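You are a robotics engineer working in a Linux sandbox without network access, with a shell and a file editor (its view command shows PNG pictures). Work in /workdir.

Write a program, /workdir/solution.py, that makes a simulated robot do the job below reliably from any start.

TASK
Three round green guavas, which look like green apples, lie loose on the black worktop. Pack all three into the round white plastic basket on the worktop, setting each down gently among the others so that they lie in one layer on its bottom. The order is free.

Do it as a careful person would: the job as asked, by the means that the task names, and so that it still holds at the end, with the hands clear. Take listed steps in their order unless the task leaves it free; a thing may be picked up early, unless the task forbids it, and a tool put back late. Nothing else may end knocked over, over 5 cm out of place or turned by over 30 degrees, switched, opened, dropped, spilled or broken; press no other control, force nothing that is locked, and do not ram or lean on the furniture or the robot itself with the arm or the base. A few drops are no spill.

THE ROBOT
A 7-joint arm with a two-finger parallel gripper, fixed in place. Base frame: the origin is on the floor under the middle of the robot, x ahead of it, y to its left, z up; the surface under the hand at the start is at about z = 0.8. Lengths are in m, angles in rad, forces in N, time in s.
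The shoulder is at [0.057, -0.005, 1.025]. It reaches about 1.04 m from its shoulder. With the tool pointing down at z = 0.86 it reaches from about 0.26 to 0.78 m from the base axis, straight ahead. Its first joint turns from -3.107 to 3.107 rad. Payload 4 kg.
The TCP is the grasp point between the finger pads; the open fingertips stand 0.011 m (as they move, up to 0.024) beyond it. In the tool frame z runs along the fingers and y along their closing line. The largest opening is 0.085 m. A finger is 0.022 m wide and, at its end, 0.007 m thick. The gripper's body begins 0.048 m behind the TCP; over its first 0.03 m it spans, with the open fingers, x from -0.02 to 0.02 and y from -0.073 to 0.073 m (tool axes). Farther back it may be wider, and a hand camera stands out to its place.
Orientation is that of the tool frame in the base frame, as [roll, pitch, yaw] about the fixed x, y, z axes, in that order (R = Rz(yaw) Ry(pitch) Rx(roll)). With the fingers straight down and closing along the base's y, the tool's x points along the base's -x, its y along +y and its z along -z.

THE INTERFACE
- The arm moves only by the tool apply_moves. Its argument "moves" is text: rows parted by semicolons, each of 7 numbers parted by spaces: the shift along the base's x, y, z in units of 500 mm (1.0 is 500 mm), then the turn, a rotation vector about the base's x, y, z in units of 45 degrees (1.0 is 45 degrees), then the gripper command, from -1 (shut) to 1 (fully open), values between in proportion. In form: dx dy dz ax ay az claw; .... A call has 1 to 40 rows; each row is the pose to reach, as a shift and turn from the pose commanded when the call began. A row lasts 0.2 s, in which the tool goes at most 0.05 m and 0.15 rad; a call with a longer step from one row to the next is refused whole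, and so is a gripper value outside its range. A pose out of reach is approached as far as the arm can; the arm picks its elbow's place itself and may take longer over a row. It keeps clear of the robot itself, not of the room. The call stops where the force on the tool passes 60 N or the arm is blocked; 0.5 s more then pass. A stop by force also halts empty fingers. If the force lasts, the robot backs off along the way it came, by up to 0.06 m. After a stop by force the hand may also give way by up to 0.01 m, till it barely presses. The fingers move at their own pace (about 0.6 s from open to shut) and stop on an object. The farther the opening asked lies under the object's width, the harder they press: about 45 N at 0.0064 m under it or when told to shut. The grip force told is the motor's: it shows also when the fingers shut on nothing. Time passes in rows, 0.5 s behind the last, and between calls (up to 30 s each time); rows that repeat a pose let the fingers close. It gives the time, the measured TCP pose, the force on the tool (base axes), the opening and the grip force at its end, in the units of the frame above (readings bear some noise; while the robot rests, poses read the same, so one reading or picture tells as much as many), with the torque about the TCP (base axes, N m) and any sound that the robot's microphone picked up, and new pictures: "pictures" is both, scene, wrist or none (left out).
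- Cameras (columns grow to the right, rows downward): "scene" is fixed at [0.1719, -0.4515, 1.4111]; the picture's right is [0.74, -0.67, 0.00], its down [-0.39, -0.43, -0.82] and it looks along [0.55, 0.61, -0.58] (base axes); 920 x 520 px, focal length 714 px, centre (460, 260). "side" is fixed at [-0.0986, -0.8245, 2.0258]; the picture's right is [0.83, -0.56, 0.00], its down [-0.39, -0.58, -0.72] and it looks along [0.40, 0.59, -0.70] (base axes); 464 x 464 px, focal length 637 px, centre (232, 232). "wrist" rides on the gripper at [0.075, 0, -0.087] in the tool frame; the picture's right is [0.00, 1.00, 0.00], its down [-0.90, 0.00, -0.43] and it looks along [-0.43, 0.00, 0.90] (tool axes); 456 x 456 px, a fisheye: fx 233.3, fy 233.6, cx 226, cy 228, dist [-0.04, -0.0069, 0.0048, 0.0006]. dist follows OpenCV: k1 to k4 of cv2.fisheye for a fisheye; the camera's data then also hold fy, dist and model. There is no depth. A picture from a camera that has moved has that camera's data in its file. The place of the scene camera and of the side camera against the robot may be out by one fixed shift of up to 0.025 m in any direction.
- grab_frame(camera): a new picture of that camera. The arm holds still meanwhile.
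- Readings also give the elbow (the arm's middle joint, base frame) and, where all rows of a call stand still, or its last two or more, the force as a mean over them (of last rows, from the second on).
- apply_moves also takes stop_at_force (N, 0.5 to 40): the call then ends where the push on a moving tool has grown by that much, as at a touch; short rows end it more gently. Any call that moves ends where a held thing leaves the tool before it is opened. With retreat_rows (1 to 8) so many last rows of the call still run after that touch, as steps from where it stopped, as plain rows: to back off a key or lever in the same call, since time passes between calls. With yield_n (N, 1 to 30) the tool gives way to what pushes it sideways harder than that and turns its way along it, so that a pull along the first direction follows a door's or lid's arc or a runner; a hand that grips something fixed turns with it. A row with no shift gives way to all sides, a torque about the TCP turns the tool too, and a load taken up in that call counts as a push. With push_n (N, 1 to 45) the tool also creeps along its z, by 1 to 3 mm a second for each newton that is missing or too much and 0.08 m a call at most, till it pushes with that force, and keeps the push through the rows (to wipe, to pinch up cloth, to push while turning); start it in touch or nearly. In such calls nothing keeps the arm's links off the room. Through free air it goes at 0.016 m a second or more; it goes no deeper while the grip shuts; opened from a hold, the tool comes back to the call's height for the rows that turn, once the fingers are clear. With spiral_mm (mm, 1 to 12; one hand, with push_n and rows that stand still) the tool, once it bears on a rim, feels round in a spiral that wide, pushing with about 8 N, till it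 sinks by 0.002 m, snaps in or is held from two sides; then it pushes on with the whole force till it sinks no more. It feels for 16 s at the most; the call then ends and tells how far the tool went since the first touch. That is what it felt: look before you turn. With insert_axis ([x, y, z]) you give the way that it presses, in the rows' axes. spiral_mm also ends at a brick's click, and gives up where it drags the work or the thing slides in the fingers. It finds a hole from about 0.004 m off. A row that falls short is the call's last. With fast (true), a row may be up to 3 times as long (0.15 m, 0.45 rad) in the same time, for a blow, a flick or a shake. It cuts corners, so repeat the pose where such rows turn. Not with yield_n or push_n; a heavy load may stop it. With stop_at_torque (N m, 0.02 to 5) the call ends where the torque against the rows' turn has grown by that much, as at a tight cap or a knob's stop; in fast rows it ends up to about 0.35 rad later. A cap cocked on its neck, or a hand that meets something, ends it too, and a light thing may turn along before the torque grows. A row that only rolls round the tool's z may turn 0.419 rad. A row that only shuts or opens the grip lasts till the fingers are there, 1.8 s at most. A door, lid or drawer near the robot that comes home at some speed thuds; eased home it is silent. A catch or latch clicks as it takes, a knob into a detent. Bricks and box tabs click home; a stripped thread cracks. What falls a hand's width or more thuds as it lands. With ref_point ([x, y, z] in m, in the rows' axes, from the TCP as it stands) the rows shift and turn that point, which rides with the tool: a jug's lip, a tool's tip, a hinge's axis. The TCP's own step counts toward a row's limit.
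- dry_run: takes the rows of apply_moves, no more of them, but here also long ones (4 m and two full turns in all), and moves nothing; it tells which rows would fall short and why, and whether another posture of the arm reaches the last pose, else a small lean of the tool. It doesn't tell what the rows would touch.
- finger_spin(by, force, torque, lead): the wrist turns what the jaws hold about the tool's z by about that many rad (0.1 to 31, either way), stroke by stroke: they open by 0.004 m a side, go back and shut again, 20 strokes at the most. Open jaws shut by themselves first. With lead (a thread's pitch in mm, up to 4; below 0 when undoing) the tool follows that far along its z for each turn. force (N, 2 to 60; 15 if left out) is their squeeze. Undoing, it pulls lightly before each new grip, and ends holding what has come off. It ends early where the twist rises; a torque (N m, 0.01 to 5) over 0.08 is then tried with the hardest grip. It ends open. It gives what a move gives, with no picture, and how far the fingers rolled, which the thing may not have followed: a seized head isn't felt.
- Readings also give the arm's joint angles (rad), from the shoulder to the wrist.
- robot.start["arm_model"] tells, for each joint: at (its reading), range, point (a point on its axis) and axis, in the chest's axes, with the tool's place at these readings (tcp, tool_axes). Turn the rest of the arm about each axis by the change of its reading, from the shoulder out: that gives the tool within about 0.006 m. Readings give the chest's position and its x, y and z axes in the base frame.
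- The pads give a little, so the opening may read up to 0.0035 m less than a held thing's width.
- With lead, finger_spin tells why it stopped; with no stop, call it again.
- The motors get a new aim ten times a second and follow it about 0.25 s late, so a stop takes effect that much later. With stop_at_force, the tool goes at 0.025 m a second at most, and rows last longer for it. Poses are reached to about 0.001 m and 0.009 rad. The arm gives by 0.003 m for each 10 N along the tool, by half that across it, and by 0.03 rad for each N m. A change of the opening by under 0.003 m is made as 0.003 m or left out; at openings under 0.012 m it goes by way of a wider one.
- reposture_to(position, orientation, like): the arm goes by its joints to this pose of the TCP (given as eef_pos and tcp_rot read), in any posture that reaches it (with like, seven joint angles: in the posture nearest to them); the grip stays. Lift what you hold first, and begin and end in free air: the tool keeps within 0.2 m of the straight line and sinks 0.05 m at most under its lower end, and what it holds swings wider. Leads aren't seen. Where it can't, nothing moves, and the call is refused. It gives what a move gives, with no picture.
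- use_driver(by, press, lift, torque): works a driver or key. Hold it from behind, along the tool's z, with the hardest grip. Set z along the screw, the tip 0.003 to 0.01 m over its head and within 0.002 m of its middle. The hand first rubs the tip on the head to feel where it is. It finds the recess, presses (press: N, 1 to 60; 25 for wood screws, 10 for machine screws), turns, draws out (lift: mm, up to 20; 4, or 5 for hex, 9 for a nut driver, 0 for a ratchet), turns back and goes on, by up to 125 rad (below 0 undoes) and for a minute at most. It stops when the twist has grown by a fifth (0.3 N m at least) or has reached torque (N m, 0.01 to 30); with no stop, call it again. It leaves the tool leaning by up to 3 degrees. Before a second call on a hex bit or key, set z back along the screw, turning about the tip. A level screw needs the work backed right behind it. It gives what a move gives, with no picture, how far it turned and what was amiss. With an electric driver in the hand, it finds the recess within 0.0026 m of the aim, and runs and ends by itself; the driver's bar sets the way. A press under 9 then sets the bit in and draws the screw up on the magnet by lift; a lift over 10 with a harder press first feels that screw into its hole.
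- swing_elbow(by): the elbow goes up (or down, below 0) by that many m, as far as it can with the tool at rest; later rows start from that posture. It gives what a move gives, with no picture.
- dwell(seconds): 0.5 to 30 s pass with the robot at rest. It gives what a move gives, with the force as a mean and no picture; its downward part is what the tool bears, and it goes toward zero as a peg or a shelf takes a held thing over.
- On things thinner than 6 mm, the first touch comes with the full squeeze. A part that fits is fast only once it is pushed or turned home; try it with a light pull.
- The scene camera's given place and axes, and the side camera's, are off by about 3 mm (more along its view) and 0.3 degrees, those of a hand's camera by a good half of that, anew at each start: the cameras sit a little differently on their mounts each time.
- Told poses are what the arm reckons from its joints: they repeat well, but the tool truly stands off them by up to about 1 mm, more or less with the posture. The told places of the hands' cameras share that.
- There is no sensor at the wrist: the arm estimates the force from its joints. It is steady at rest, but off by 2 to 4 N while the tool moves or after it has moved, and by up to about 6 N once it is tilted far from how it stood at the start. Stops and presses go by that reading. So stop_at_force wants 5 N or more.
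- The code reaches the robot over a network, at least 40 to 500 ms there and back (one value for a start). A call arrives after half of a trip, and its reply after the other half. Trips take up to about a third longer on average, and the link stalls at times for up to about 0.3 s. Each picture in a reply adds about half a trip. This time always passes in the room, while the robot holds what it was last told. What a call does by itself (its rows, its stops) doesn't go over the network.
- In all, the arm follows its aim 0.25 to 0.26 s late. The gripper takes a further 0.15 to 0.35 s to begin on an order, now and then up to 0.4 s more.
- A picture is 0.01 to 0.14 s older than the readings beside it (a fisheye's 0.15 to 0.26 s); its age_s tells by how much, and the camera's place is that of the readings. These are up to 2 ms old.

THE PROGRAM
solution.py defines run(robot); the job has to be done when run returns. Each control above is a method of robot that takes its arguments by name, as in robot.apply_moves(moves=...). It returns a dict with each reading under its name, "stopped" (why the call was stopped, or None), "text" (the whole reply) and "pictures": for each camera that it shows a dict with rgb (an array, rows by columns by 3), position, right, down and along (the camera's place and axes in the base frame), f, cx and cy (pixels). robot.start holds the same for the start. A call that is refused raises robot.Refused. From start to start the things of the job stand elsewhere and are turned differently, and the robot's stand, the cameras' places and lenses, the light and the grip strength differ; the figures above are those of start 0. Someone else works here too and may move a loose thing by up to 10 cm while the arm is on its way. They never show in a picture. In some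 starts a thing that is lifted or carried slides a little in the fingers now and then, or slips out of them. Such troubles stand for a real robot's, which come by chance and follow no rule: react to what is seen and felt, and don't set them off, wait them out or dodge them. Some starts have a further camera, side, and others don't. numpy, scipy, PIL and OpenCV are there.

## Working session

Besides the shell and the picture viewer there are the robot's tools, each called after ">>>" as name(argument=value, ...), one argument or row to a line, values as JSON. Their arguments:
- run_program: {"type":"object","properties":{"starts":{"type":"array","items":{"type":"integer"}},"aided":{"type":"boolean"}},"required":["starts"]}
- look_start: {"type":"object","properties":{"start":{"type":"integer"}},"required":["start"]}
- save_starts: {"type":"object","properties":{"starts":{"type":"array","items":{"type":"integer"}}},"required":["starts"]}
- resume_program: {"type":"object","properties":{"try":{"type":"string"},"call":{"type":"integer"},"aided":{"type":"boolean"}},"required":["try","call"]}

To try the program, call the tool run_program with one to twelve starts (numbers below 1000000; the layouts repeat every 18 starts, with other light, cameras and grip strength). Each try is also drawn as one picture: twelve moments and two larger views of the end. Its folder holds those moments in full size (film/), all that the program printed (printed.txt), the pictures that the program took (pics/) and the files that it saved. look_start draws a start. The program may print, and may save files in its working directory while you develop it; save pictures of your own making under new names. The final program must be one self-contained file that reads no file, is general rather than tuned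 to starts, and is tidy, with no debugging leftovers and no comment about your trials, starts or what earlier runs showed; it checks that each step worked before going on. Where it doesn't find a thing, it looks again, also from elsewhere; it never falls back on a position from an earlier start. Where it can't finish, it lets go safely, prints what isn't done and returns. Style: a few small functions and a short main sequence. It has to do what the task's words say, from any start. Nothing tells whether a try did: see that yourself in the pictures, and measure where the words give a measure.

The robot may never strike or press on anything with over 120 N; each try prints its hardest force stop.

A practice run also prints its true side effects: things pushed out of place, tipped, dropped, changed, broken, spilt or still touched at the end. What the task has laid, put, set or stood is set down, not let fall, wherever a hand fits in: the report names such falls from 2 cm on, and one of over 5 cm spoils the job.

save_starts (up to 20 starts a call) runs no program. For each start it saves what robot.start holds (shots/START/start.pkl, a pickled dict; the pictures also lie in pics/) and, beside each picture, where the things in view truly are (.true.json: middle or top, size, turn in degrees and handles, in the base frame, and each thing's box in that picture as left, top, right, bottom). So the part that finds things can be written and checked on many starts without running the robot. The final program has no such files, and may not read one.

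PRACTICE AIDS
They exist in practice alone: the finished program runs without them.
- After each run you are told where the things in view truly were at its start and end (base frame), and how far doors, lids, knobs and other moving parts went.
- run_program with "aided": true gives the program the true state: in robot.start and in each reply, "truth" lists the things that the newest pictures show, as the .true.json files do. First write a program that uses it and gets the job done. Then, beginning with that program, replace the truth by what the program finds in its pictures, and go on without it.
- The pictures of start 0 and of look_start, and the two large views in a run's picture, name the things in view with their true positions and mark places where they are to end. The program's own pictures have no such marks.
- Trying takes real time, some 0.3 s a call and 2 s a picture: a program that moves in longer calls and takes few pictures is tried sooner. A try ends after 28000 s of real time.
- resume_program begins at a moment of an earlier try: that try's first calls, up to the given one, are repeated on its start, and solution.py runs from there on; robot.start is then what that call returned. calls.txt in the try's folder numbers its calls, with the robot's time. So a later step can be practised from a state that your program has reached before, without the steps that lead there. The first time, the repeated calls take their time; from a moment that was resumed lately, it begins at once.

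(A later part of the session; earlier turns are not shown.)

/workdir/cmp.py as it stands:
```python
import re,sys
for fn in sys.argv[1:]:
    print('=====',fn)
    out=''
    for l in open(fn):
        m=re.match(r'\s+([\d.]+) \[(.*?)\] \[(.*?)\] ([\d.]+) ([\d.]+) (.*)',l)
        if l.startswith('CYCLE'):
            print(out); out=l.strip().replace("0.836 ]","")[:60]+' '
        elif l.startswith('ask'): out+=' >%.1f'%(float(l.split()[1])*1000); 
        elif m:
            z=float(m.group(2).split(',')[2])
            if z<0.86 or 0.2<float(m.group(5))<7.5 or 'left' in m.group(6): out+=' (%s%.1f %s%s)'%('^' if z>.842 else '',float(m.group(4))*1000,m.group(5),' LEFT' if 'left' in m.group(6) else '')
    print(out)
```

>>> run_program(
  starts=[0,20502,22,8],
  aided=true,
)

```text
start 0: the program ran to its end; ended at 173 s after 108 calls; force stops 0; side effects: none; picture: runs/029_start0/film.png
truly, at the start (base frame, m): guava middle [0.663, -0.178, 0.835], turned -71.0 degrees; guava basket top [0.841, 0.071, 0.804], turned -135.0 degrees; guava middle [0.632, -0.006, 0.833], turned -124.0 degrees; guava middle [0.464, 0.199, 0.835], turned -84.0 degrees; second ring key middle [0.491, 0.272, 0.806], slid to -0.0 (shut 0.0, open 0.002); plastic basket middle [0.841, 0.071, 0.83], turned -135.0 degrees; bag of dried onions middle [0.587, 0.124, 1.46], turned -135.0 degrees; pepper jar lid middle [0.936, -0.118, 0.944], turned -100.0 degrees; plastic bowl middle [0.813, -0.247, 0.827], turned -135.0 degrees; hob plus key middle [0.407, 0.357, 0.806], slid to -0.0 (shut 0.0, open 0.002); bag of greens middle [0.795, 0.345, 0.893]; pepper jar middle [0.936, -0.118, 0.874], turned -100.0 degrees
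truly, at the end (base frame, m): guava middle [0.89, 0.037, 0.839], turned -120.0 degrees; guava basket top [0.841, 0.071, 0.804], turned -135.0 degrees; guava middle [0.853, 0.112, 0.837], turned -91.0 degrees; guava middle [0.82, 0.046, 0.839], turned -55.0 degrees; plastic basket middle [0.841, 0.071, 0.83], turned -135.0 degrees; sugar jar lid middle [0.983, 0.184, 0.944], turned -85.0 degrees; pepper jar lid middle [0.936, -0.118, 0.944], turned -100.0 degrees; salt jar lid middle [1.008, -0.035, 0.944], turned -60.0 degrees; sugar jar middle [0.983, 0.184, 0.874], turned -85.0 degrees; pepper jar middle [0.936, -0.118, 0.874], turned -100.0 degrees; salt jar middle [1.008, -0.035, 0.874], turned -60.0 degrees; fish sauce bottle middle [1.054, 0.099, 0.934], turned -95.0 degrees; bag of greens middle [0.795, 0.345, 0.893]; fish sauce bottle cap middle [1.054, 0.099, 1.063], turned -95.0 degrees; fried shallots jar middle [0.974, 0.288, 0.88], turned -75.0 degrees; sealed still water bottle middle [1.089, 0.007, 0.935], turned -95.0 degrees
truly, parts that move: second ring key slides from 0 (shut) to 2 (open) mm: -0 at the start, -0 to -0 on the way, -0 at the end; hob plus key slides from 0 (shut) to 2 (open) mm: -0 at the start, -0 to -0 on the way, -0 at the end; hob power key slides from 0 (shut) to 2 (open) mm: -0 at the start, -0 to -0 on the way, -0 at the end; flask carrying handle turns from -130 (shut) to 0 (open) degrees: 0 at the start, 0 to 0 on the way, 0 at the end; hob minus key slides from 0 (shut) to 2 (open) mm: -0 at the start, -0 to -0 on the way, -0 at the end; first ring key slides from 0 (shut) to 2 (open) mm: -0 at the start, -0 to -0 on the way, -0 at the end; kettle switch turns from 0 (shut) to 14 (open) degrees: 0 at the start, 0 to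 0 on the way, 0 at the end
All three guavas lie on the basket's bottom.

start 20502: the program ran to its end; ended at 154 s after 108 calls; force stops 0; side effects: none; picture: runs/029_start20502/film.png
truly, at the start (base frame, m): guava middle [0.663, -0.178, 0.835], turned -71.0 degrees; guava basket top [0.841, 0.071, 0.804], turned -135.0 degrees; guava middle [0.632, -0.006, 0.833], turned -124.0 degrees; guava middle [0.464, 0.199, 0.835], turned -84.0 degrees; plastic bowl middle [0.813, -0.247, 0.827], turned -135.0 degrees; flask carrying handle middle [0.827, -0.346, 1.027], turned to 0.0 degrees (shut -130.0, open 0.0); plastic basket middle [0.841, 0.071, 0.83], turned -135.0 degrees; pepper jar lid middle [0.936, -0.118, 0.944], turned -100.0 degrees; bag of dried onions middle [0.587, 0.124, 1.46], turned -135.0 degrees; pepper jar middle [0.936, -0.118, 0.874], turned -100.0 degrees
truly, at the end (base frame, m): guava middle [0.86, 0.112, 0.839], turned -107.0 degrees; guava basket top [0.841, 0.071, 0.804], turned -135.0 degrees; guava middle [0.873, 0.037, 0.837], turned -27.0 degrees; guava middle [0.797, 0.066, 0.839], turned -76.0 degrees; plastic basket middle [0.841, 0.071, 0.83], turned -135.0 degrees; sugar jar lid middle [0.983, 0.184, 0.944], turned -85.0 degrees; pepper jar lid middle [0.936, -0.118, 0.944], turned -100.0 degrees; salt jar lid middle [1.008, -0.035, 0.944], turned -60.0 degrees; sugar jar middle [0.983, 0.184, 0.874], turned -85.0 degrees; pepper jar middle [0.936, -0.118, 0.874], turned -100.0 degrees; salt jar middle [1.008, -0.035, 0.874], turned -60.0 degrees; bag of greens middle [0.795, 0.345, 0.893]; fish sauce bottle middle [1.054, 0.099, 0.934], turned -95.0 degrees; fish sauce bottle cap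 middle [1.054, 0.099, 1.063], turned -95.0 degrees; fried shallots jar middle [0.974, 0.288, 0.88], turned -75.0 degrees; net of ginger middle [0.982, 0.297, 1.061], turned -45.0 degrees
truly, parts that move: flask carrying handle turns from -130 (shut) to 0 (open) degrees: 0 at the start, 0 to 0 on the way, 0 at the end; hob plus key slides from 0 (shut) to 2 (open) mm: -0 at the start, -0 to -0 on the way, -0 at the end; second ring key slides from 0 (shut) to 2 (open) mm: -0 at the start, -0 to -0 on the way, -0 at the end; hob power key slides from 0 (shut) to 2 (open) mm: -0 at the start, -0 to -0 on the way, -0 at the end; hob minus key slides from 0 (shut) to 2 (open) mm: -0 at the start, -0 to -0 on the way, -0 at the end; first ring key slides from 0 (shut) to 2 (open) mm: -0 at the start, -0 to -0 on the way, -0 at the end; kettle switch turns from 0 (shut) to 14 (open) degrees: 0 at the start, 0 to 0 on the way, 0 at the end
All three guavas lie on the basket's bottom.

start 22: the program ran to its end; ended at 173 s after 114 calls; force stops 0; side effects: none; picture: runs/029_start22/film.png
truly, at the start (base frame, m): guava middle [0.526, -0.194, 0.835], turned -139.0 degrees; guava basket top [0.735, 0.035, 0.804], turned -135.0 degrees; guava middle [0.439, 0.06, 0.833], turned -141.0 degrees; guava middle [0.287, 0.181, 0.835], turned 100.0 degrees; plastic basket middle [0.735, 0.035, 0.83], turned -135.0 degrees; plastic bowl middle [0.707, -0.283, 0.827], turned -135.0 degrees; pepper jar lid middle [0.829, -0.153, 0.944], turned -100.0 degrees; pepper jar middle [0.829, -0.153, 0.874], turned -100.0 degrees; flask carrying handle middle [0.721, -0.381, 1.027], turned to 0.0 degrees (shut -130.0, open 0.0); salt jar lid middle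 [0.902, -0.071, 0.944], turned -60.0 degrees; salt jar middle [0.902, -0.071, 0.874], turned -60.0 degrees; vacuum flask middle [0.782, -0.395, 0.972], turned -120.0 degrees; second ring key middle [0.385, 0.237, 0.806], slid to -0.0 (shut 0.0, open 0.002); chopping board stand middle [0.907, -0.25, 0.897], turned -135.0 degrees; sugar jar lid middle [0.877, 0.149, 0.944], turned -85.0 degrees; chopping board middle [0.941, -0.254, 0.96], turned -135.0 degrees
truly, at the end (base frame, m): guava middle [0.772, 0.002, 0.839], turned -117.0 degrees; guava basket top [0.735, 0.035, 0.804], turned -135.0 degrees; guava middle [0.748, 0.078, 0.837], turned -104.0 degrees; guava middle [0.699, 0.017, 0.839], turned 114.0 degrees; plastic basket middle [0.735, 0.035, 0.83], turned -135.0 degrees; sugar jar lid middle [0.877, 0.149, 0.944], turned -85.0 degrees; pepper jar lid middle [0.829, -0.153, 0.944], turned -100.0 degrees; sugar jar middle [0.877, 0.149, 0.874], turned -85.0 degrees; salt jar lid middle [0.902, -0.071, 0.944], turned -60.0 degrees; pepper jar middle [0.829, -0.153, 0.874], turned -100.0 degrees; salt jar middle [0.902, -0.071, 0.874], turned -60.0 degrees; bag of greens middle [0.689, 0.31, 0.893]; fish sauce bottle middle [0.948, 0.064, 0.934], turned -95.0 degrees; fish sauce bottle cap middle [0.948, 0.064, 1.063], turned -95.0 degrees; fried shallots jar middle [0.868, 0.253, 0.88], turned -75.0 degrees; net of ginger middle [0.876, 0.261, 1.061], turned -45.0 degrees
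truly, parts that move: flask carrying handle turns from -130 (shut) to 0 (open) degrees: 0 at the start, 0 to 0 on the way, 0 at the end; second ring key slides from 0 (shut) to 2 (open) mm: -0 at the start, -0 to -0 on the way, -0 at the end; hob plus key slides from 0 (shut) to 2 (open) mm: -0 at the start, -0 to -0 on the way, -0 at the end; kettle switch turns from 0 (shut) to 14 (open) degrees: 0 at the start, 0 to 0 on the way, 0 at the end; hob power key slides from 0 (shut) to 2 (open) mm: -0 at the start, -0 to -0 on the way, -0 at the end; hob minus key slides from 0 (shut) to 2 (open) mm: -0 at the start, -0 to -0 on the way, -0 at the end; first ring key slides from 0 (shut) to 2 (open) mm: -0 at the start, -0 to -0 on the way, -0 at the end
All three guavas lie on the basket's bottom.

start 8: the program ran to its end; ended at 189 s after 114 calls; force stops 0; side effects: none; picture: runs/029_start8/film.png
truly, at the start (base frame, m): guava middle [0.559, -0.148, 0.835], turned 16.0 degrees; guava basket top [0.735, 0.035, 0.804], turned -135.0 degrees; guava middle [0.433, -0.211, 0.833], turned -84.0 degrees; guava middle [0.301, 0.159, 0.835], turned 32.0 degrees; second ring key middle [0.385, 0.237, 0.806], slid to -0.0 (shut 0.0, open 0.002); hob plus key middle [0.3, 0.322, 0.806], slid to -0.0 (shut 0.0, open 0.002); hob power key middle [0.258, 0.364, 0.806], slid to -0.0 (shut 0.0, open 0.002); hob minus key middle [0.216, 0.407, 0.806], slid to -0.0 (shut 0.0, open 0.002); bag of greens middle [0.689, 0.31, 0.893]; kettle switch middle [0.285, 0.603, 0.844], turned to 0.0 degrees (shut 0.0, open 14.0); first ring key middle [0.131, 0.491, 0.806], slid to -0.0 (shut 0.0, open 0.002); glass kettle middle [0.294, 0.679, 0.929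], turned -97.0 degrees; kettle lid middle [0.298, 0.708, 1.039], turned to -0.0 degrees (shut 0.0, open 82.0); kettle base middle [0.298, 0.713, 0.817], turned -97.0 degrees
truly, at the end (base frame, m): guava middle [0.77, 0.0, 0.839], turned 140.0 degrees; guava basket top [0.735, 0.036, 0.804], turned -135.0 degrees; guava middle [0.74, 0.084, 0.837], turned -109.0 degrees; guava middle [0.697, 0.016, 0.839], turned -72.0 degrees; plastic basket middle [0.735, 0.036, 0.83], turned -135.0 degrees; sugar jar lid middle [0.877, 0.149, 0.944], turned -85.0 degrees; pepper jar lid middle [0.829, -0.153, 0.944], turned -100.0 degrees; sugar jar middle [0.877, 0.149, 0.874], turned -85.0 degrees; salt jar lid middle [0.902, -0.071, 0.944], turned -60.0 degrees; pepper jar middle [0.829, -0.153, 0.874], turned -100.0 degrees; salt jar middle [0.902, -0.071, 0.874], turned -60.0 degrees; bag of greens middle [0.689, 0.31, 0.893]; fish sauce bottle middle [0.948, 0.064, 0.934], turned -95.0 degrees; fish sauce bottle cap middle [0.948, 0.064, 1.063], turned -95.0 degrees; fried shallots jar middle [0.868, 0.253, 0.88], turned -75.0 degrees; net of ginger middle [0.876, 0.261, 1.061], turned -45.0 degrees
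truly, parts that move: second ring key slides from 0 (shut) to 2 (open) mm: -0 at the start, -0 to -0 on the way, -0 at the end; hob plus key slides from 0 (shut) to 2 (open) mm: -0 at the start, -0 to -0 on the way, -0 at the end; hob power key slides from 0 (shut) to 2 (open) mm: -0 at the start, -0 to -0 on the way, -0 at the end; hob minus key slides from 0 (shut) to 2 (open) mm: -0 at the start, -0 to -0 on the way, -0 at the end; kettle switch turns from 0 (shut) to 14 (open) degrees: 0 at the start, 0 to 0 on the way, 0 at the end; first ring key slides from 0 (shut) to 2 (open) mm: -0 at the start, -0 to -0 on the way, -0 at the end; kettle lid turns from 0 (shut) to 82 (open) degrees: -0 at the start, -0 to -0 on the way, -0 at the end; flask carrying handle turns from -130 (shut) to 0 (open) degrees: 0 at the start, 0 to 0 on the way, 0 at the end
All three guavas lie on the basket's bottom.
```

```bash
cd /workdir && python cmp.py runs/029_*/dbg.txt | grep -v '^$' | sed -e 's/CYCLE \[[^]]*\]//' | cut -c1-200
```

```text
===== runs/029_start0/dbg.txt
 w 77.7 dir 39  (85.3 0.2) >66.7 (69.2 14.8) (^68.8 13.1) (68.8 13.4) >85.0 (85.3 0.0)
 w 78.3 dir 88  (85.3 0.0) >67.3 (70.4 14.8) (^70.0 13.3) (^70.4 13.3) >85.0 (^85.3 0.0)
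 w 78.2 dir 86  (85.3 0.1) >67.2 (70.4 12.7) (^70.4 13.8) (^70.4 13.7) >85.0 (^85.3 0.1)
===== runs/029_start20502/dbg.txt
 w 77.9 dir 34  (85.1 0.1) >66.9 (69.6 10.8) (^69.1 10.0) (69.1 9.9) >85.0 (85.1 0.0)
 w 78.3 dir 88  (85.1 0.1) >67.3 (70.1 11.5) (^69.6 10.1) (^70.1 10.6) >85.0 (^85.1 0.8)
 w 78.3 dir 86  (85.1 0.1) >67.3 (70.1 13.8) (^69.6 12.8) (69.6 13.3) >85.0 (^84.8 0.0)
===== runs/029_start22/dbg.txt
 w 78.2 dir 14  (^85.1 0.3) (85.1 0.0) >67.2 (69.2 14.1) (^69.6 12.0) (69.2 12.5) >85.0 (85.1 0.0)
 w 77.7 dir 27  (85.1 0.1) >66.7 (69.6 15.4) (^69.6 14.1) (^69.6 14.9) >85.0 (^85.1 0.6)
 w 78.0 dir 83  (84.7 0.0) >67.0 (69.9 16.4) (^69.6 12.2) (^69.6 12.3) >85.0 (^84.7 0.1)
===== runs/029_start8/dbg.txt
 w 77.9 dir 8  (85.1 0.2) >66.9 (70.4 16.4) (^70.1 15.2) (^70.1 14.6) >85.0 (^85.1 0.3)
 w 78.2 dir 75  (85.1 0.1) >67.2 (69.6 15.1) (^70.1 11.2) (70.1 11.3) >85.0 (85.1 0.1)
 w 78.1 dir 23  (85.1 0.0) >67.1 (70.4 15.3) (^70.1 12.0) (^70.1 11.7) >85.0 (^85.1 0.0)
```

```bash
cd /workdir && diff v4.py solution.py && wc -l v4.py && cat v4.py
```

```text
577 v4.py
"""Pack three guavas into the white basket, side by side on its bottom.

The hand works with its camera on the far side, so that it can lean outward to
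reach the basket while the camera stays high and looks straight down.
"""
import cv2
import numpy as np
from scipy.ndimage import gaussian_filter, map_coordinates, median_filter
from scipy.spatial.transform import Rotation

# The things (m).
GUAVA_COUNT = 3
WORKTOP_Z = 0.80
GUAVA_R, GUAVA_Z = 0.037, WORKTOP_Z + 0.036
RIM_R, RIM_Z = 0.135, WORKTOP_Z + 0.06
FLOOR_R, FLOOR_Z = 0.085, WORKTOP_Z + 0.004
ROLL = 0.025  # how far a guava rolls on for each rad of lean that it is set down with
SLOT_R = 0.047  # three guavas this far from the basket's axis lie side by side
PACKED_R = 0.066  # a guava this near the basket's axis lies on its bottom

# The robot (m, rad).
SHOULDER = np.array([0.06, 0.0, 1.025])
HAND_LENGTH = 0.31
WRIST_REACH = 0.70
WORK_R = 0.88
HOME = np.array([0.38, -0.06, 0.94])
HOME_JOINTS = [-0.98, 0.35, -1.0, 2.03, 0.36, 0.95, -0.2]  # elbow out to the right
ELBOW_Z = 1.26  # a higher elbow brings the forearm up among the things that hang overhead
LOOKOUTS = [((0.52, -0.04, 0.97), 0.45), ((0.39, 0.21, 0.94), 0.3), ((0.45, -0.22, 0.95), 0.3)]
GRASP_Z, PLACE_Z = WORKTOP_Z + 0.034, FLOOR_Z + 0.036
TRAVEL_Z = WORKTOP_Z + 0.125
OPEN = 0.085
GIVE = 0.011  # asked this far under its width, the jaws hold a guava without bruising it
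GRIP, SLACK, TOUCH = 11.5, 7.5, 1.5  # grip forces (N): aimed at, too light, barely there
STIFFNESS = 1600  # N of grip for each m that the jaws close on a guava
HAND_POINTS = np.array(  # outer points of the open hand and its camera, in tool axes
    [(sx * x, sy * y, z) for sx in (-1, 1) for sy in (-1, 1) for x, y, z in
     [(0.011, 0.05, 0.013), (0.011, 0.052, -0.008), (0.012, 0.056, -0.027),
      (0.02, 0.073, -0.045), (0.02, 0.04, -0.045), (0.02, 0.0, -0.048), (0.04, 0.0, -0.09)]]
    + [(0.09, y, -0.07) for y in (-0.02, 0.02)])

UP = np.array([0.0, 0.0, 1.0])
ANGLES = np.linspace(0, 2 * np.pi, 60, endpoint=False)
COMPASS = np.column_stack([np.cos(ANGLES), np.sin(ANGLES)])
SPINS = np.radians(np.arange(-90, 91, 5))


class GiveUp(Exception):
    """The job can't be taken further."""


class Miss(Exception):
    """This attempt at a guava failed; another may succeed."""


def flat_distance(a, b):
    return np.linalg.norm((np.asarray(a) - b)[..., :2], axis=-1)


def at_height(point, z):
    return np.array([point[0], point[1], z])


def bearing(start, end):
    """The level unit vector from start toward end."""
    return at_height(end - start, 0) / max(flat_distance(end, start), 1e-9)


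# ---------------------------------------------------------------- seeing

def sample(cam, image, points):
    """Values of a one-channel image where the camera sees these points; 0 outside it."""
    axes = np.array([cam["right"], cam["down"], cam["along"]])
    x, y, z = np.moveaxis((points - cam["position"]) @ axes.T, -1, 0)
    if "dist" in cam:
        off_axis = np.hypot(x, y) + 1e-9
        angle = np.arctan2(off_axis, z)
        scale = angle * np.polyval([*cam["dist"][::-1], 1], angle ** 2) / off_axis
    else:
        scale = 1 / np.maximum(z, 1e-6)
    rows = cam["cy"] + cam.get("fy", cam["f"]) * scale * y
    columns = cam["cx"] + cam["f"] * scale * x
    return map_coordinates(image, [rows, columns], order=1)


def worktop_grid(z, step):
    """Points at height z all over the area that the robot can work in."""
    x, y = np.meshgrid(np.arange(0.1, 1.0, step), np.arange(-0.65, 0.65, step))
    points = np.column_stack([x.ravel(), y.ravel(), np.full(x.size, z)])
    return points[flat_distance(points, SHOULDER) < WORK_R]


def spokes_facing(cam, centres):
    """Unit spokes round each centre, in the plane that faces the camera."""
    sight = centres - cam["position"]
    across = np.cross(sight, cam["right"])
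    frame = np.stack([across, np.cross(sight, across)], axis=-2)
    return COMPASS @ (frame / np.linalg.norm(frame, axis=-1, keepdims=True))


def fit_circle(lengths, radius, tolerance):
    """Fit a circle of about this radius to spoke lengths: its offset and the spokes on it."""
    steps, radii = np.linspace(-0.012, 0.012, 13), radius * np.linspace(0.96, 1.04, 9)
    circles = np.stack(np.meshgrid(steps, steps, radii), axis=-1).reshape(-1, 3)
    misses = np.abs(lengths - circles[:, 2:] - circles[:, :2] @ COMPASS.T)
    best = np.minimum(misses, tolerance).sum(axis=1).argmin()
    good = misses[best] < tolerance
    if good.sum() < 3:
        return circles[best, :2], good
    return np.linalg.lstsq(COMPASS[good], lengths[good] - circles[best, 2], rcond=None)[0], good


def yellowness(colours):
    return colours[..., :2].mean(axis=2) - colours[..., 2]


def green_things(cam):
    """A mask of yellow-green things without their glow, and the hue, saturation and yellowness."""
    smooth = cv2.GaussianBlur(cam["rgb"].astype(np.float32) / 255, (0, 0), 0.8)
    hue, saturation, value = cv2.split(cv2.cvtColor(smooth, cv2.COLOR_RGB2HSV))
    green = (hue > 44) & (hue < 100) & (saturation > 0.22) & (saturation * value > 0.1)
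    yellow = yellowness(smooth) * green
    mask = (yellow > 0.55 * cv2.dilate(yellow, np.ones((35, 35)))).astype(np.float32)
    mask = cv2.morphologyEx(mask, cv2.MORPH_CLOSE, np.ones((3, 3)))
    return mask, (hue, saturation, yellowness(smooth))


def has_guava_colour(cam, mask, channels, centre):
    """Whether the patch at this centre is pale green and stands out, unlike labels and plastics."""
    spokes = GUAVA_R * spokes_facing(cam, centre)
    points = centre + np.array([0.3, 0.5, 0.7])[:, None, None] * spokes
    points = points[sample(cam, mask, points) > 0.5]
    if not len(points):
        return False
    hue, saturation, yellow = (np.median(sample(cam, image, points)) for image in channels)
    surround = np.median(sample(cam, channels[-1], centre + 1.25 * spokes))
    return 49 < hue < 100 - 30 * saturation and 0.33 < saturation < 0.86 and surround < 0.55 * yellow


def centre_guava(cam, mask, centre):
    """The centre of the round green patch about this rough centre, or None if there is none."""
    radii = np.arange(0.02, 0.055, 0.0005)
    for _ in range(3):
        spokes = spokes_facing(cam, centre)
        inside = sample(cam, mask, centre + radii[:, None, None] * spokes) > 0.5
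        lengths = radii[0] + 0.0005 * np.cumprod(inside, axis=0).sum(axis=0)
        offset, good = fit_circle(lengths, GUAVA_R, 0.005)
        sight = centre + offset @ spokes[[0, len(spokes) // 4]] - cam["position"]
        centre = cam["position"] + sight * (GUAVA_Z - cam["position"][2]) / sight[2]
    return centre if good.mean() > 0.5 else None


def trace_outline(cam, centre):
    """Points round the edge of the guava at this centre, where the yellow falls off most steeply."""
    radii = np.arange(0.026, 0.05, 0.0004)
    yellow = yellowness(cam["rgb"].astype(np.float32))
    for _ in range(2):
        spokes = spokes_facing(cam, centre)
        profile = sample(cam, yellow, centre + radii[:, None, None] * spokes)
        slope = gaussian_filter(profile, (2, 0.5), order=(1, 0), mode=("nearest", "wrap"))
        lengths = median_filter(radii[slope.argmin(axis=0)], 5, mode="wrap")
        outline = centre + lengths[:, None] * spokes
        centre = 2 * outline.mean(axis=0) - centre
    return outline


def find_guavas(cam):
    """All guavas that lie on the worktop or on the basket's bottom in this picture."""
    mask, channels = green_things(cam)
    centres = worktop_grid(GUAVA_Z, 0.005)
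    centres = centres[sample(cam, mask, centres) > 0.5]
    spokes = spokes_facing(cam, centres)
    core, inner, outer = (sample(cam, mask, centres[:, None] + share * GUAVA_R * spokes)
                          for share in (0.4, 0.8, 1.2))
    scores = (inner * (1 - outer)).mean(axis=1) * (core.mean(axis=1) > 0.8)
    guavas = []
    while scores.size and scores.max() > 0.45:
        centre = centres[scores.argmax()]
        scores[flat_distance(centres, centre) < 1.5 * GUAVA_R] = 0
        centre = centre_guava(cam, mask, centre)
        if centre is not None and has_guava_colour(cam, mask, channels, centre):
            guavas.append(centre)
    return guavas


def find_basket(cam):
    """The middle of the basket's rim, a white disc on the dark worktop, or None."""
    white = cv2.morphologyEx(cam["rgb"].min(axis=2), cv2.MORPH_CLOSE, np.ones((7, 7)))
    white = np.log1p(white.astype(np.float32) / 20)
    spokes = COMPASS @ np.eye(2, 3)
    centres = worktop_grid(RIM_Z, 0.01)
    inner, outer = (sample(cam, white, centres[:, None] + (RIM_R + step) * spokes[::2])
                    for step in (-0.012, 0.012))
    centre = centres[np.clip(inner - outer, -0.5, 0.7).sum(axis=1).argmax()]
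    radii = np.arange(RIM_R - 0.02, RIM_R + 0.02, 0.001)
    for _ in range(3):
        profile = sample(cam, white, centre + radii[:, None, None] * spokes)
        fall = profile[:-4] - profile[4:]
        lengths = np.where(fall.max(axis=0) > 0.25, radii[fall.argmax(axis=0) + 2], 0)
        offset, good = fit_circle(lengths, RIM_R, 0.004)
        centre = centre + [*offset, 0]
    print("  basket", centre, good.mean())  # DBG
    return centre if good.mean() > 0.33 else None


# ---------------------------------------------------------------- planning

def hand_rotation(point, tilt=0.0, spin=0.0):
    """Fingers down, leaning away from the robot by tilt and rolled by spin."""
    out = bearing(SHOULDER, point)
    turn = Rotation.from_euler("ZYZ", [np.arctan2(out[1], out[0]), -tilt, spin])
    return turn * Rotation.from_euler("x", np.pi)


def tilt_to_reach(point, least=0.0):
    """The smallest lean with which the hand reaches over this point."""
    for tilt in np.arange(least, 0.7, 0.02):
        wrist = at_height(point, TRAVEL_Z) - hand_rotation(point, tilt).apply([0, 0, HAND_LENGTH])
        if np.linalg.norm(wrist - SHOULDER) < WRIST_REACH:
            return tilt
    raise GiveUp(f"{np.round(point, 2)} is out of reach")


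def hand_clearance(point, rotation, guavas, basket):
    """The room between the open hand and the things, coming straight down or along its fingers."""
    backs = np.linspace(0, 0.06, 5)[:, None]
    path = point + np.vstack([backs * UP, backs * rotation.apply([0, 0, -1])])
    points = (path[:, None] + rotation.apply(HAND_POINTS)).reshape(-1, 3)
    section = np.column_stack([flat_distance(points, basket), points[:, 2]])
    wall = np.linspace((FLOOR_R, FLOOR_Z), (RIM_R, RIM_Z), 20)
    gaps = [np.linalg.norm(section[:, None] - wall, axis=-1).min() - 0.003]
    gaps += [np.linalg.norm(points - g, axis=1).min() - GUAVA_R for g in guavas]
    return min(gaps)


def extent(sightings, direction):
    """How far the guava reaches in a direction, judged from the view most nearly over that edge."""
    reaches = [((outline @ direction).max(), eye @ direction) for eye, outline in sightings]
    return min(reaches, key=lambda pair: abs(pair[0] - pair[1]))[0]


def plan_grasp(sightings, others, basket):
    """The hand's pose that takes the guava across its wide side, and the guava's width there."""
    point = at_height(np.mean([outline for _, outline in sightings], axis=(0, 1)), GRASP_Z)
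    tilt = tilt_to_reach(point)
    grasps = []
    for spin in SPINS:
        rotation = hand_rotation(point, tilt, spin)
        closing = bearing(np.zeros(3), rotation.apply([0, 1, 0]))
        low, high = -extent(sightings, -closing), extent(sightings, closing)
        middle = point + closing * ((low + high) / 2 - point @ closing)
        crowding = max(0, 0.01 - hand_clearance(middle, rotation, others, basket))
        grasps.append((low - high + 2 * crowding + 0.0003 * abs(spin), middle, rotation, high - low))
    print("  widths", np.round([g[3] * 1000 for g in grasps[:-1:2]], 1).tolist())  # DBG
    return min(grasps, key=lambda grasp: grasp[0])[1:]


def free_slot(basket, packed):
    """A free place on the basket's bottom: far side first, leaving room for the rest."""
    middle = at_height(basket, PLACE_Z)
    if len(packed) >= 2:
        ring = middle + SLOT_R * COMPASS @ np.eye(2, 3)
        return max(ring, key=lambda slot: flat_distance(packed, slot).min())
    out = bearing(SHOULDER, basket)
    taken = bearing(basket, packed[0]) if packed else -out
    thirds = Rotation.from_euler("z", [[120], [-120]], degrees=True).apply(taken)
    return middle + SLOT_R * max(thirds, key=lambda third: third @ out)


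def plan_placing(basket, packed):
    """The hand's pose for setting down, short of the slot by as far as the leaning guava rolls."""
    slot = free_slot(basket, packed)
    tilt = tilt_to_reach(slot, least=0.3)
    point = slot - ROLL * tilt * bearing(SHOULDER, slot)
    if packed and flat_distance(packed, point).min() < min(2.1 * GUAVA_R, flat_distance(packed, slot).min()):
        point = slot

    def cost(spin):
        room = hand_clearance(point, hand_rotation(point, tilt, spin), packed, basket)
        return 0.002 * abs(spin) - min(room, 0.012)

    spin = min(SPINS, key=cost)
    print("  slot", slot - basket, "point", point - basket, "tilt %.2f spin %d room %.4f" % (tilt, np.degrees(spin), hand_clearance(point, hand_rotation(point, tilt, spin), packed, basket)), [g - basket for g in packed])  # DBG
    return point, hand_rotation(point, tilt, spin)


# ---------------------------------------------------------------- moving

class Arm:
    """The robot, with its latest readings and the grip that it was last told."""

    def __init__(self, robot):
        self.robot, self.state, self.opening = robot, robot.start, OPEN
        self.taken_at = None  # the pose in which the held guava was taken

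    @property
    def position(self):
        return np.array(self.state["eef_pos"])

    @property
    def rotation(self):
        return Rotation.from_euler("xyz", self.state["tcp_rot"])

    @property
    def holding(self):
        return self.opening < OPEN

    @property
    def grip(self):
        return self.state["grasp_force"]

    def run_rows(self, shares, shift, turn, **options):
        claw = 2 * self.opening / OPEN - 1
        rows = [[*(share * shift / 0.5), *(share * turn / (np.pi / 4)), claw] for share in shares]
        moves = "; ".join(" ".join(f"{value:.5f}" for value in row) for row in rows)
        self.state = self.robot.apply_moves(moves=moves, **options)
        s = self.state; print("   ", s["time"], s["eef_pos"], s["wrist_force"], s["width"], s["grasp_force"], (s["stopped"] or "")[:60], [l for l in s["text"].split("\n") if "sound" in l or "heard" in l])  # DBG
        return not self.state["stopped"]

    def move(self, position, rotation=None):
        """Go smoothly along a straight line; False if the move was stopped."""
        shift = position - self.position
        turn = np.zeros(3) if rotation is None else (rotation * self.rotation.inv()).as_rotvec()
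        count = int(max(np.linalg.norm(shift) / 0.022, np.linalg.norm(turn) / 0.09)) + 2
        shares = (1 - np.cos(np.linspace(0, np.pi, min(count, 39) + 1)[1:])) / 2
        return self.run_rows([*shares, 1], shift, turn)

    def feel_to(self, position, force):
        """Go slowly until there or until something pushes back; False if stopped."""
        shift = position - self.position
        count = min(int(np.linalg.norm(shift) / 0.004) + 1, 40)
        return self.run_rows(np.arange(1, count + 1) / count, shift, np.zeros(3), stop_at_force=force)

    def set_opening(self, opening):
        print("ask", opening)  # DBG
        self.opening = opening
        self.run_rows([0, 0, 0], np.zeros(3), np.zeros(3))

    def look(self, camera="wrist"):
        cam = self.robot.grab_frame(camera=camera)["pictures"][camera]
        LOG.append((self.state, cam))  # DBG
        return cam

    def keep_hold(self):
        """Tighten a slack hold until it is steady; a Miss if the jaws turn out to be empty."""
        for _ in range(2):
            force = self.grip
            if self.holding and force < SLACK:
                self.set_opening(self.opening)
                force = max(force, self.grip)
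            if self.holding and force < SLACK:
                self.set_opening(self.opening - max(0.0032, (GRIP - force) / STIFFNESS))
        if self.holding and self.grip < TOUCH:
            raise Miss("the guava isn't in the hand")

    def travel(self, position, rotation=None):
        """Move through free air, checking the hold; repeated stops mean that something is in the way."""
        for _ in range(3):
            arrived = self.move(position, rotation)
            self.keep_hold()
            if arrived:
                return
        raise GiveUp(f"the arm was stopped: {self.state['stopped']}")

    def release(self):
        """Open the fingers, draw them back along their length, then rise over the things."""
        self.set_opening(OPEN)
        if self.position[2] < TRAVEL_Z - 0.01:
            self.move(self.position + self.rotation.apply([0, 0, -0.05]))
            self.move(at_height(self.position, max(self.position[2], TRAVEL_Z)))


# ---------------------------------------------------------------- the steps

def go_home(arm):
    """Duck under whatever hangs overhead, draw in, turn the camera to the far side, lower the elbow."""
    arm.travel(at_height(arm.position, HOME[2]))
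    drawn_in = SHOULDER + flat_distance(HOME, SHOULDER) * bearing(SHOULDER, arm.position)
    arm.travel(at_height(drawn_in, HOME[2]))
    swing = hand_rotation(HOME) * hand_rotation(arm.position).inv()
    arm.travel(HOME, swing * arm.rotation)
    arm.state = arm.robot.reposture_to(
        position=HOME.tolist(), orientation=hand_rotation(HOME).as_euler("xyz").tolist(),
        like=HOME_JOINTS)
    arm.state = arm.robot.swing_elbow(by=float(ELBOW_Z - arm.state["elbow"][2]))
    print("elbow", arm.state["elbow"], arm.state["joint angles"])  # DBG
    if arm.state["elbow"][2] > ELBOW_Z + 0.06 or arm.state["elbow"][1] > 0:
        raise GiveUp("the elbow couldn't be brought down on the right")


def views(arm):
    """Pictures of the worktop from one place after another."""
    for position, tilt in LOOKOUTS:
        position = np.array(position)
        arm.travel(position, hand_rotation(position, tilt))
        yield arm.look()
    yield arm.look("scene")


def look_into(arm, basket):
    """From over the basket's near side: where it is now and the guavas in view, or None."""
    for _ in range(4):
        back = 0.13 if arm.holding else 0.07
        position = at_height(basket, TRAVEL_Z + 0.03) - back * bearing(SHOULDER, basket)
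        arm.travel(position, hand_rotation(position, tilt_to_reach(position, least=0.45)))
        cam = arm.look()
        expected, basket = basket, find_basket(cam)
        if basket is None:
            return None
        if flat_distance(basket, expected) < 0.03:
            return basket, [g for g in find_guavas(cam) if flat_distance(g, basket) < RIM_R]
    return None


def inspect_basket(arm, basket):
    """The basket's place and the guavas in it; searches if it isn't where it was last seen."""
    found = None if basket is None else look_into(arm, basket)
    pictures = views(arm)
    while not found:
        cam = next(pictures, None)
        if cam is None:
            raise GiveUp("the basket wasn't found")
        basket = find_basket(cam)
        found = None if basket is None else look_into(arm, basket)
    return found


def next_guava(arm, basket, wanted, missed):
    """The place of the loose guava nearest to the basket; places of failed attempts come last."""
    places = []
    for cam in views(arm):
        places += [g for g in find_guavas(cam) if flat_distance(g, basket) > RIM_R
                   and all(flat_distance(g, known) > 0.06 for known in places)]
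        fresh = [p for p in places if all(flat_distance(p, tried) > 0.04 for tried in missed)]
        if len(fresh) >= wanted:
            break
    print("  loose", places)  # DBG
    if not places:
        raise GiveUp("no further guava was found")
    return min(fresh or places, key=lambda place: flat_distance(place, basket))


def sight_guava(cam, place):
    """The guava nearest to this place in the picture (or None), and the other ones."""
    guavas = sorted(find_guavas(cam), key=lambda guava: flat_distance(guava, place))
    if not guavas or flat_distance(guavas[0], place) > 0.13:
        return None, guavas
    return guavas[0], guavas[1:]


def survey(arm, cam, place):
    """The guava's outline from viewpoints round its edge; None if it was moved meanwhile."""
    over = at_height(arm.position + place - cam["position"], arm.position[2])
    rotation, sightings = arm.rotation, []
    for direction in COMPASS[::10]:
        arm.travel(over + [*(GUAVA_R * direction), 0], rotation)
        cam = arm.look()
        centre, _ = sight_guava(cam, place)
        if centre is None or flat_distance(centre, place) > 0.01:
            return None
        sightings.append((np.array(cam["position"]), trace_outline(cam, centre)))
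    return sightings


def line_up(arm, place, basket):
    """Bring the open hand over the guava, following it if it moves; the grasp point and width."""
    for _ in range(5):
        position = at_height(place, TRAVEL_Z) - 0.06 * bearing(SHOULDER, place)
        arm.travel(position, hand_rotation(position, tilt_to_reach(place)))
        cam, expected = arm.look(), place
        place, others = sight_guava(cam, expected)
        if place is None:
            break
        sightings = flat_distance(place, expected) < 0.04 and survey(arm, cam, place)
        if not sightings:
            continue
        point, rotation, width = plan_grasp(sightings, others, basket)
        print("CYCLE", point, "w %.1f" % (width * 1000), "dir %d" % (np.degrees(np.arctan2(*rotation.apply([0, 1, 0])[1::-1])) % 180))  # DBG
        arm.travel(point + rotation.apply([0, 0, -0.065]), rotation)
        centre, _ = sight_guava(arm.look(), place)
        if centre is not None and flat_distance(centre, place) < 0.012:
            return point, width
    raise Miss("the guava isn't where it was seen")


def pick(arm, place, basket):
    """Take the guava at this place and raise it a little."""
    point, width = line_up(arm, place, basket)
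    arm.feel_to(point, force=6)
    if arm.position[2] > point[2] + 0.004:
        raise Miss("the fingers met something on their way down")
    arm.taken_at = arm.position, arm.rotation
    arm.set_opening(width - GIVE)
    arm.keep_hold()
    arm.travel(arm.position + 0.012 * UP)


def carry(arm, basket):
    """Take the held guava to the basket, low over the worktop and rising to clear the rim."""
    distance = flat_distance(arm.position, basket)
    beside = basket + min(distance, RIM_R + 0.06) * bearing(basket, arm.position)
    arm.travel(at_height(beside, TRAVEL_Z), hand_rotation(beside, tilt_to_reach(beside, least=0.2)))


def lower(arm, z, margin):
    """Lower the held guava until it rests on something; True if that is at most margin over z."""
    arm.travel(at_height(arm.position, z + 0.045))
    for force in (5, 7, 7):
        arm.feel_to(at_height(arm.position, z - 0.014), force)
        if arm.position[2] < z + 0.01:
            break
        arm.keep_hold()
    return arm.position[2] < z + margin


def set_down(arm, basket):
    """Rest the held guava on a free part of the basket's bottom.

    A guava that has slid in the fingers touches early, so later attempts allow a higher hand.
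    """
    for margin in (0.016, 0.022, 0.028, 0.028):
        basket, packed = inspect_basket(arm, basket)
        point, rotation = plan_placing(basket, packed)
        arm.travel(at_height(point, TRAVEL_Z), rotation)
        now = find_basket(arm.look())
        if now is not None and flat_distance(now, basket) < 0.012:
            if lower(arm, PLACE_Z, margin):
                return
            arm.travel(at_height(arm.position, TRAVEL_Z))
    raise GiveUp("no free place was reached in the basket")


def pack(arm):
    """Go on until a picture shows all the guavas on the basket's bottom."""
    basket, missed = None, []
    for _ in range(12):
        basket, inside = inspect_basket(arm, basket)
        astray = [g for g in inside if flat_distance(g, basket) > PACKED_R]
        print("INSIDE", [g - basket for g in inside])  # DBG
        if len(inside) >= GUAVA_COUNT and not astray:
            return
        place = astray[0] if astray else next_guava(arm, basket, GUAVA_COUNT - len(inside), missed)
        try:
            pick(arm, place, basket)
            carry(arm, basket)
            set_down(arm, basket)
        except Miss as reason:
            print(f"Looking again: {reason}")
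            missed.append(place)
        arm.release()
    raise GiveUp("too many attempts failed")


def let_go(arm):
    """Rest a guava that is still in the hand where it was taken, and clear the hand."""
    if arm.holding:
        position, rotation = arm.taken_at
        arm.move(at_height(arm.position, max(arm.position[2], TRAVEL_Z)))
        arm.move(at_height(position, TRAVEL_Z), rotation)
        arm.feel_to(at_height(arm.position, position[2] - 0.014), force=7)
    arm.release()


import builtins  # DBG
def print(*a): builtins.print(*a, file=DBG, flush=True); str(a[0])[:3] in ("All", "Not", "Loo") and builtins.print(*a)  # DBG
LOG = []  # DBG
def run(robot):
    np.set_printoptions(precision=4, suppress=True); global DBG; DBG = open("dbg.txt", "w")  # DBG
    arm = Arm(robot)
    try:
        go_home(arm)
        pack(arm)
        print("All three guavas lie on the basket's bottom.")
    except (GiveUp, robot.Refused) as reason:
        print(f"Not all guavas are packed: {reason}")
        let_go(arm)
    import pickle; pickle.dump(LOG, open("log.pkl", "wb"))  # DBG
```

```bash
cd /workdir && sed -i 's/^GIVE = 0.011 /GIVE = 0.0105 /' v4.py && grep -n '^GIVE' v4.py && cp v4.py solution.py && cat cmp.py
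```

```text
33:GIVE = 0.0105  # asked this far under its width, the jaws hold a guava without bruising it
import re,sys
for fn in sys.argv[1:]:
    print('=====',fn)
    out=''
    for l in open(fn):
        m=re.match(r'\s+([\d.]+) \[(.*?)\] \[(.*?)\] ([\d.]+) ([\d.]+) (.*)',l)
        if l.startswith('CYCLE'):
            print(out); out=l.strip().replace("0.836 ]","")[:60]+' '
        elif l.startswith('ask'): out+=' >%.1f'%(float(l.split()[1])*1000); 
        elif m:
            z=float(m.group(2).split(',')[2])
            if z<0.86 or 0.2<float(m.group(5))<7.5 or 'left' in m.group(6): out+=' (%s%.1f %s%s)'%('^' if z>.842 else '',float(m.group(4))*1000,m.group(5),' LEFT' if 'left' in m.group(6) else '')
    print(out)
```

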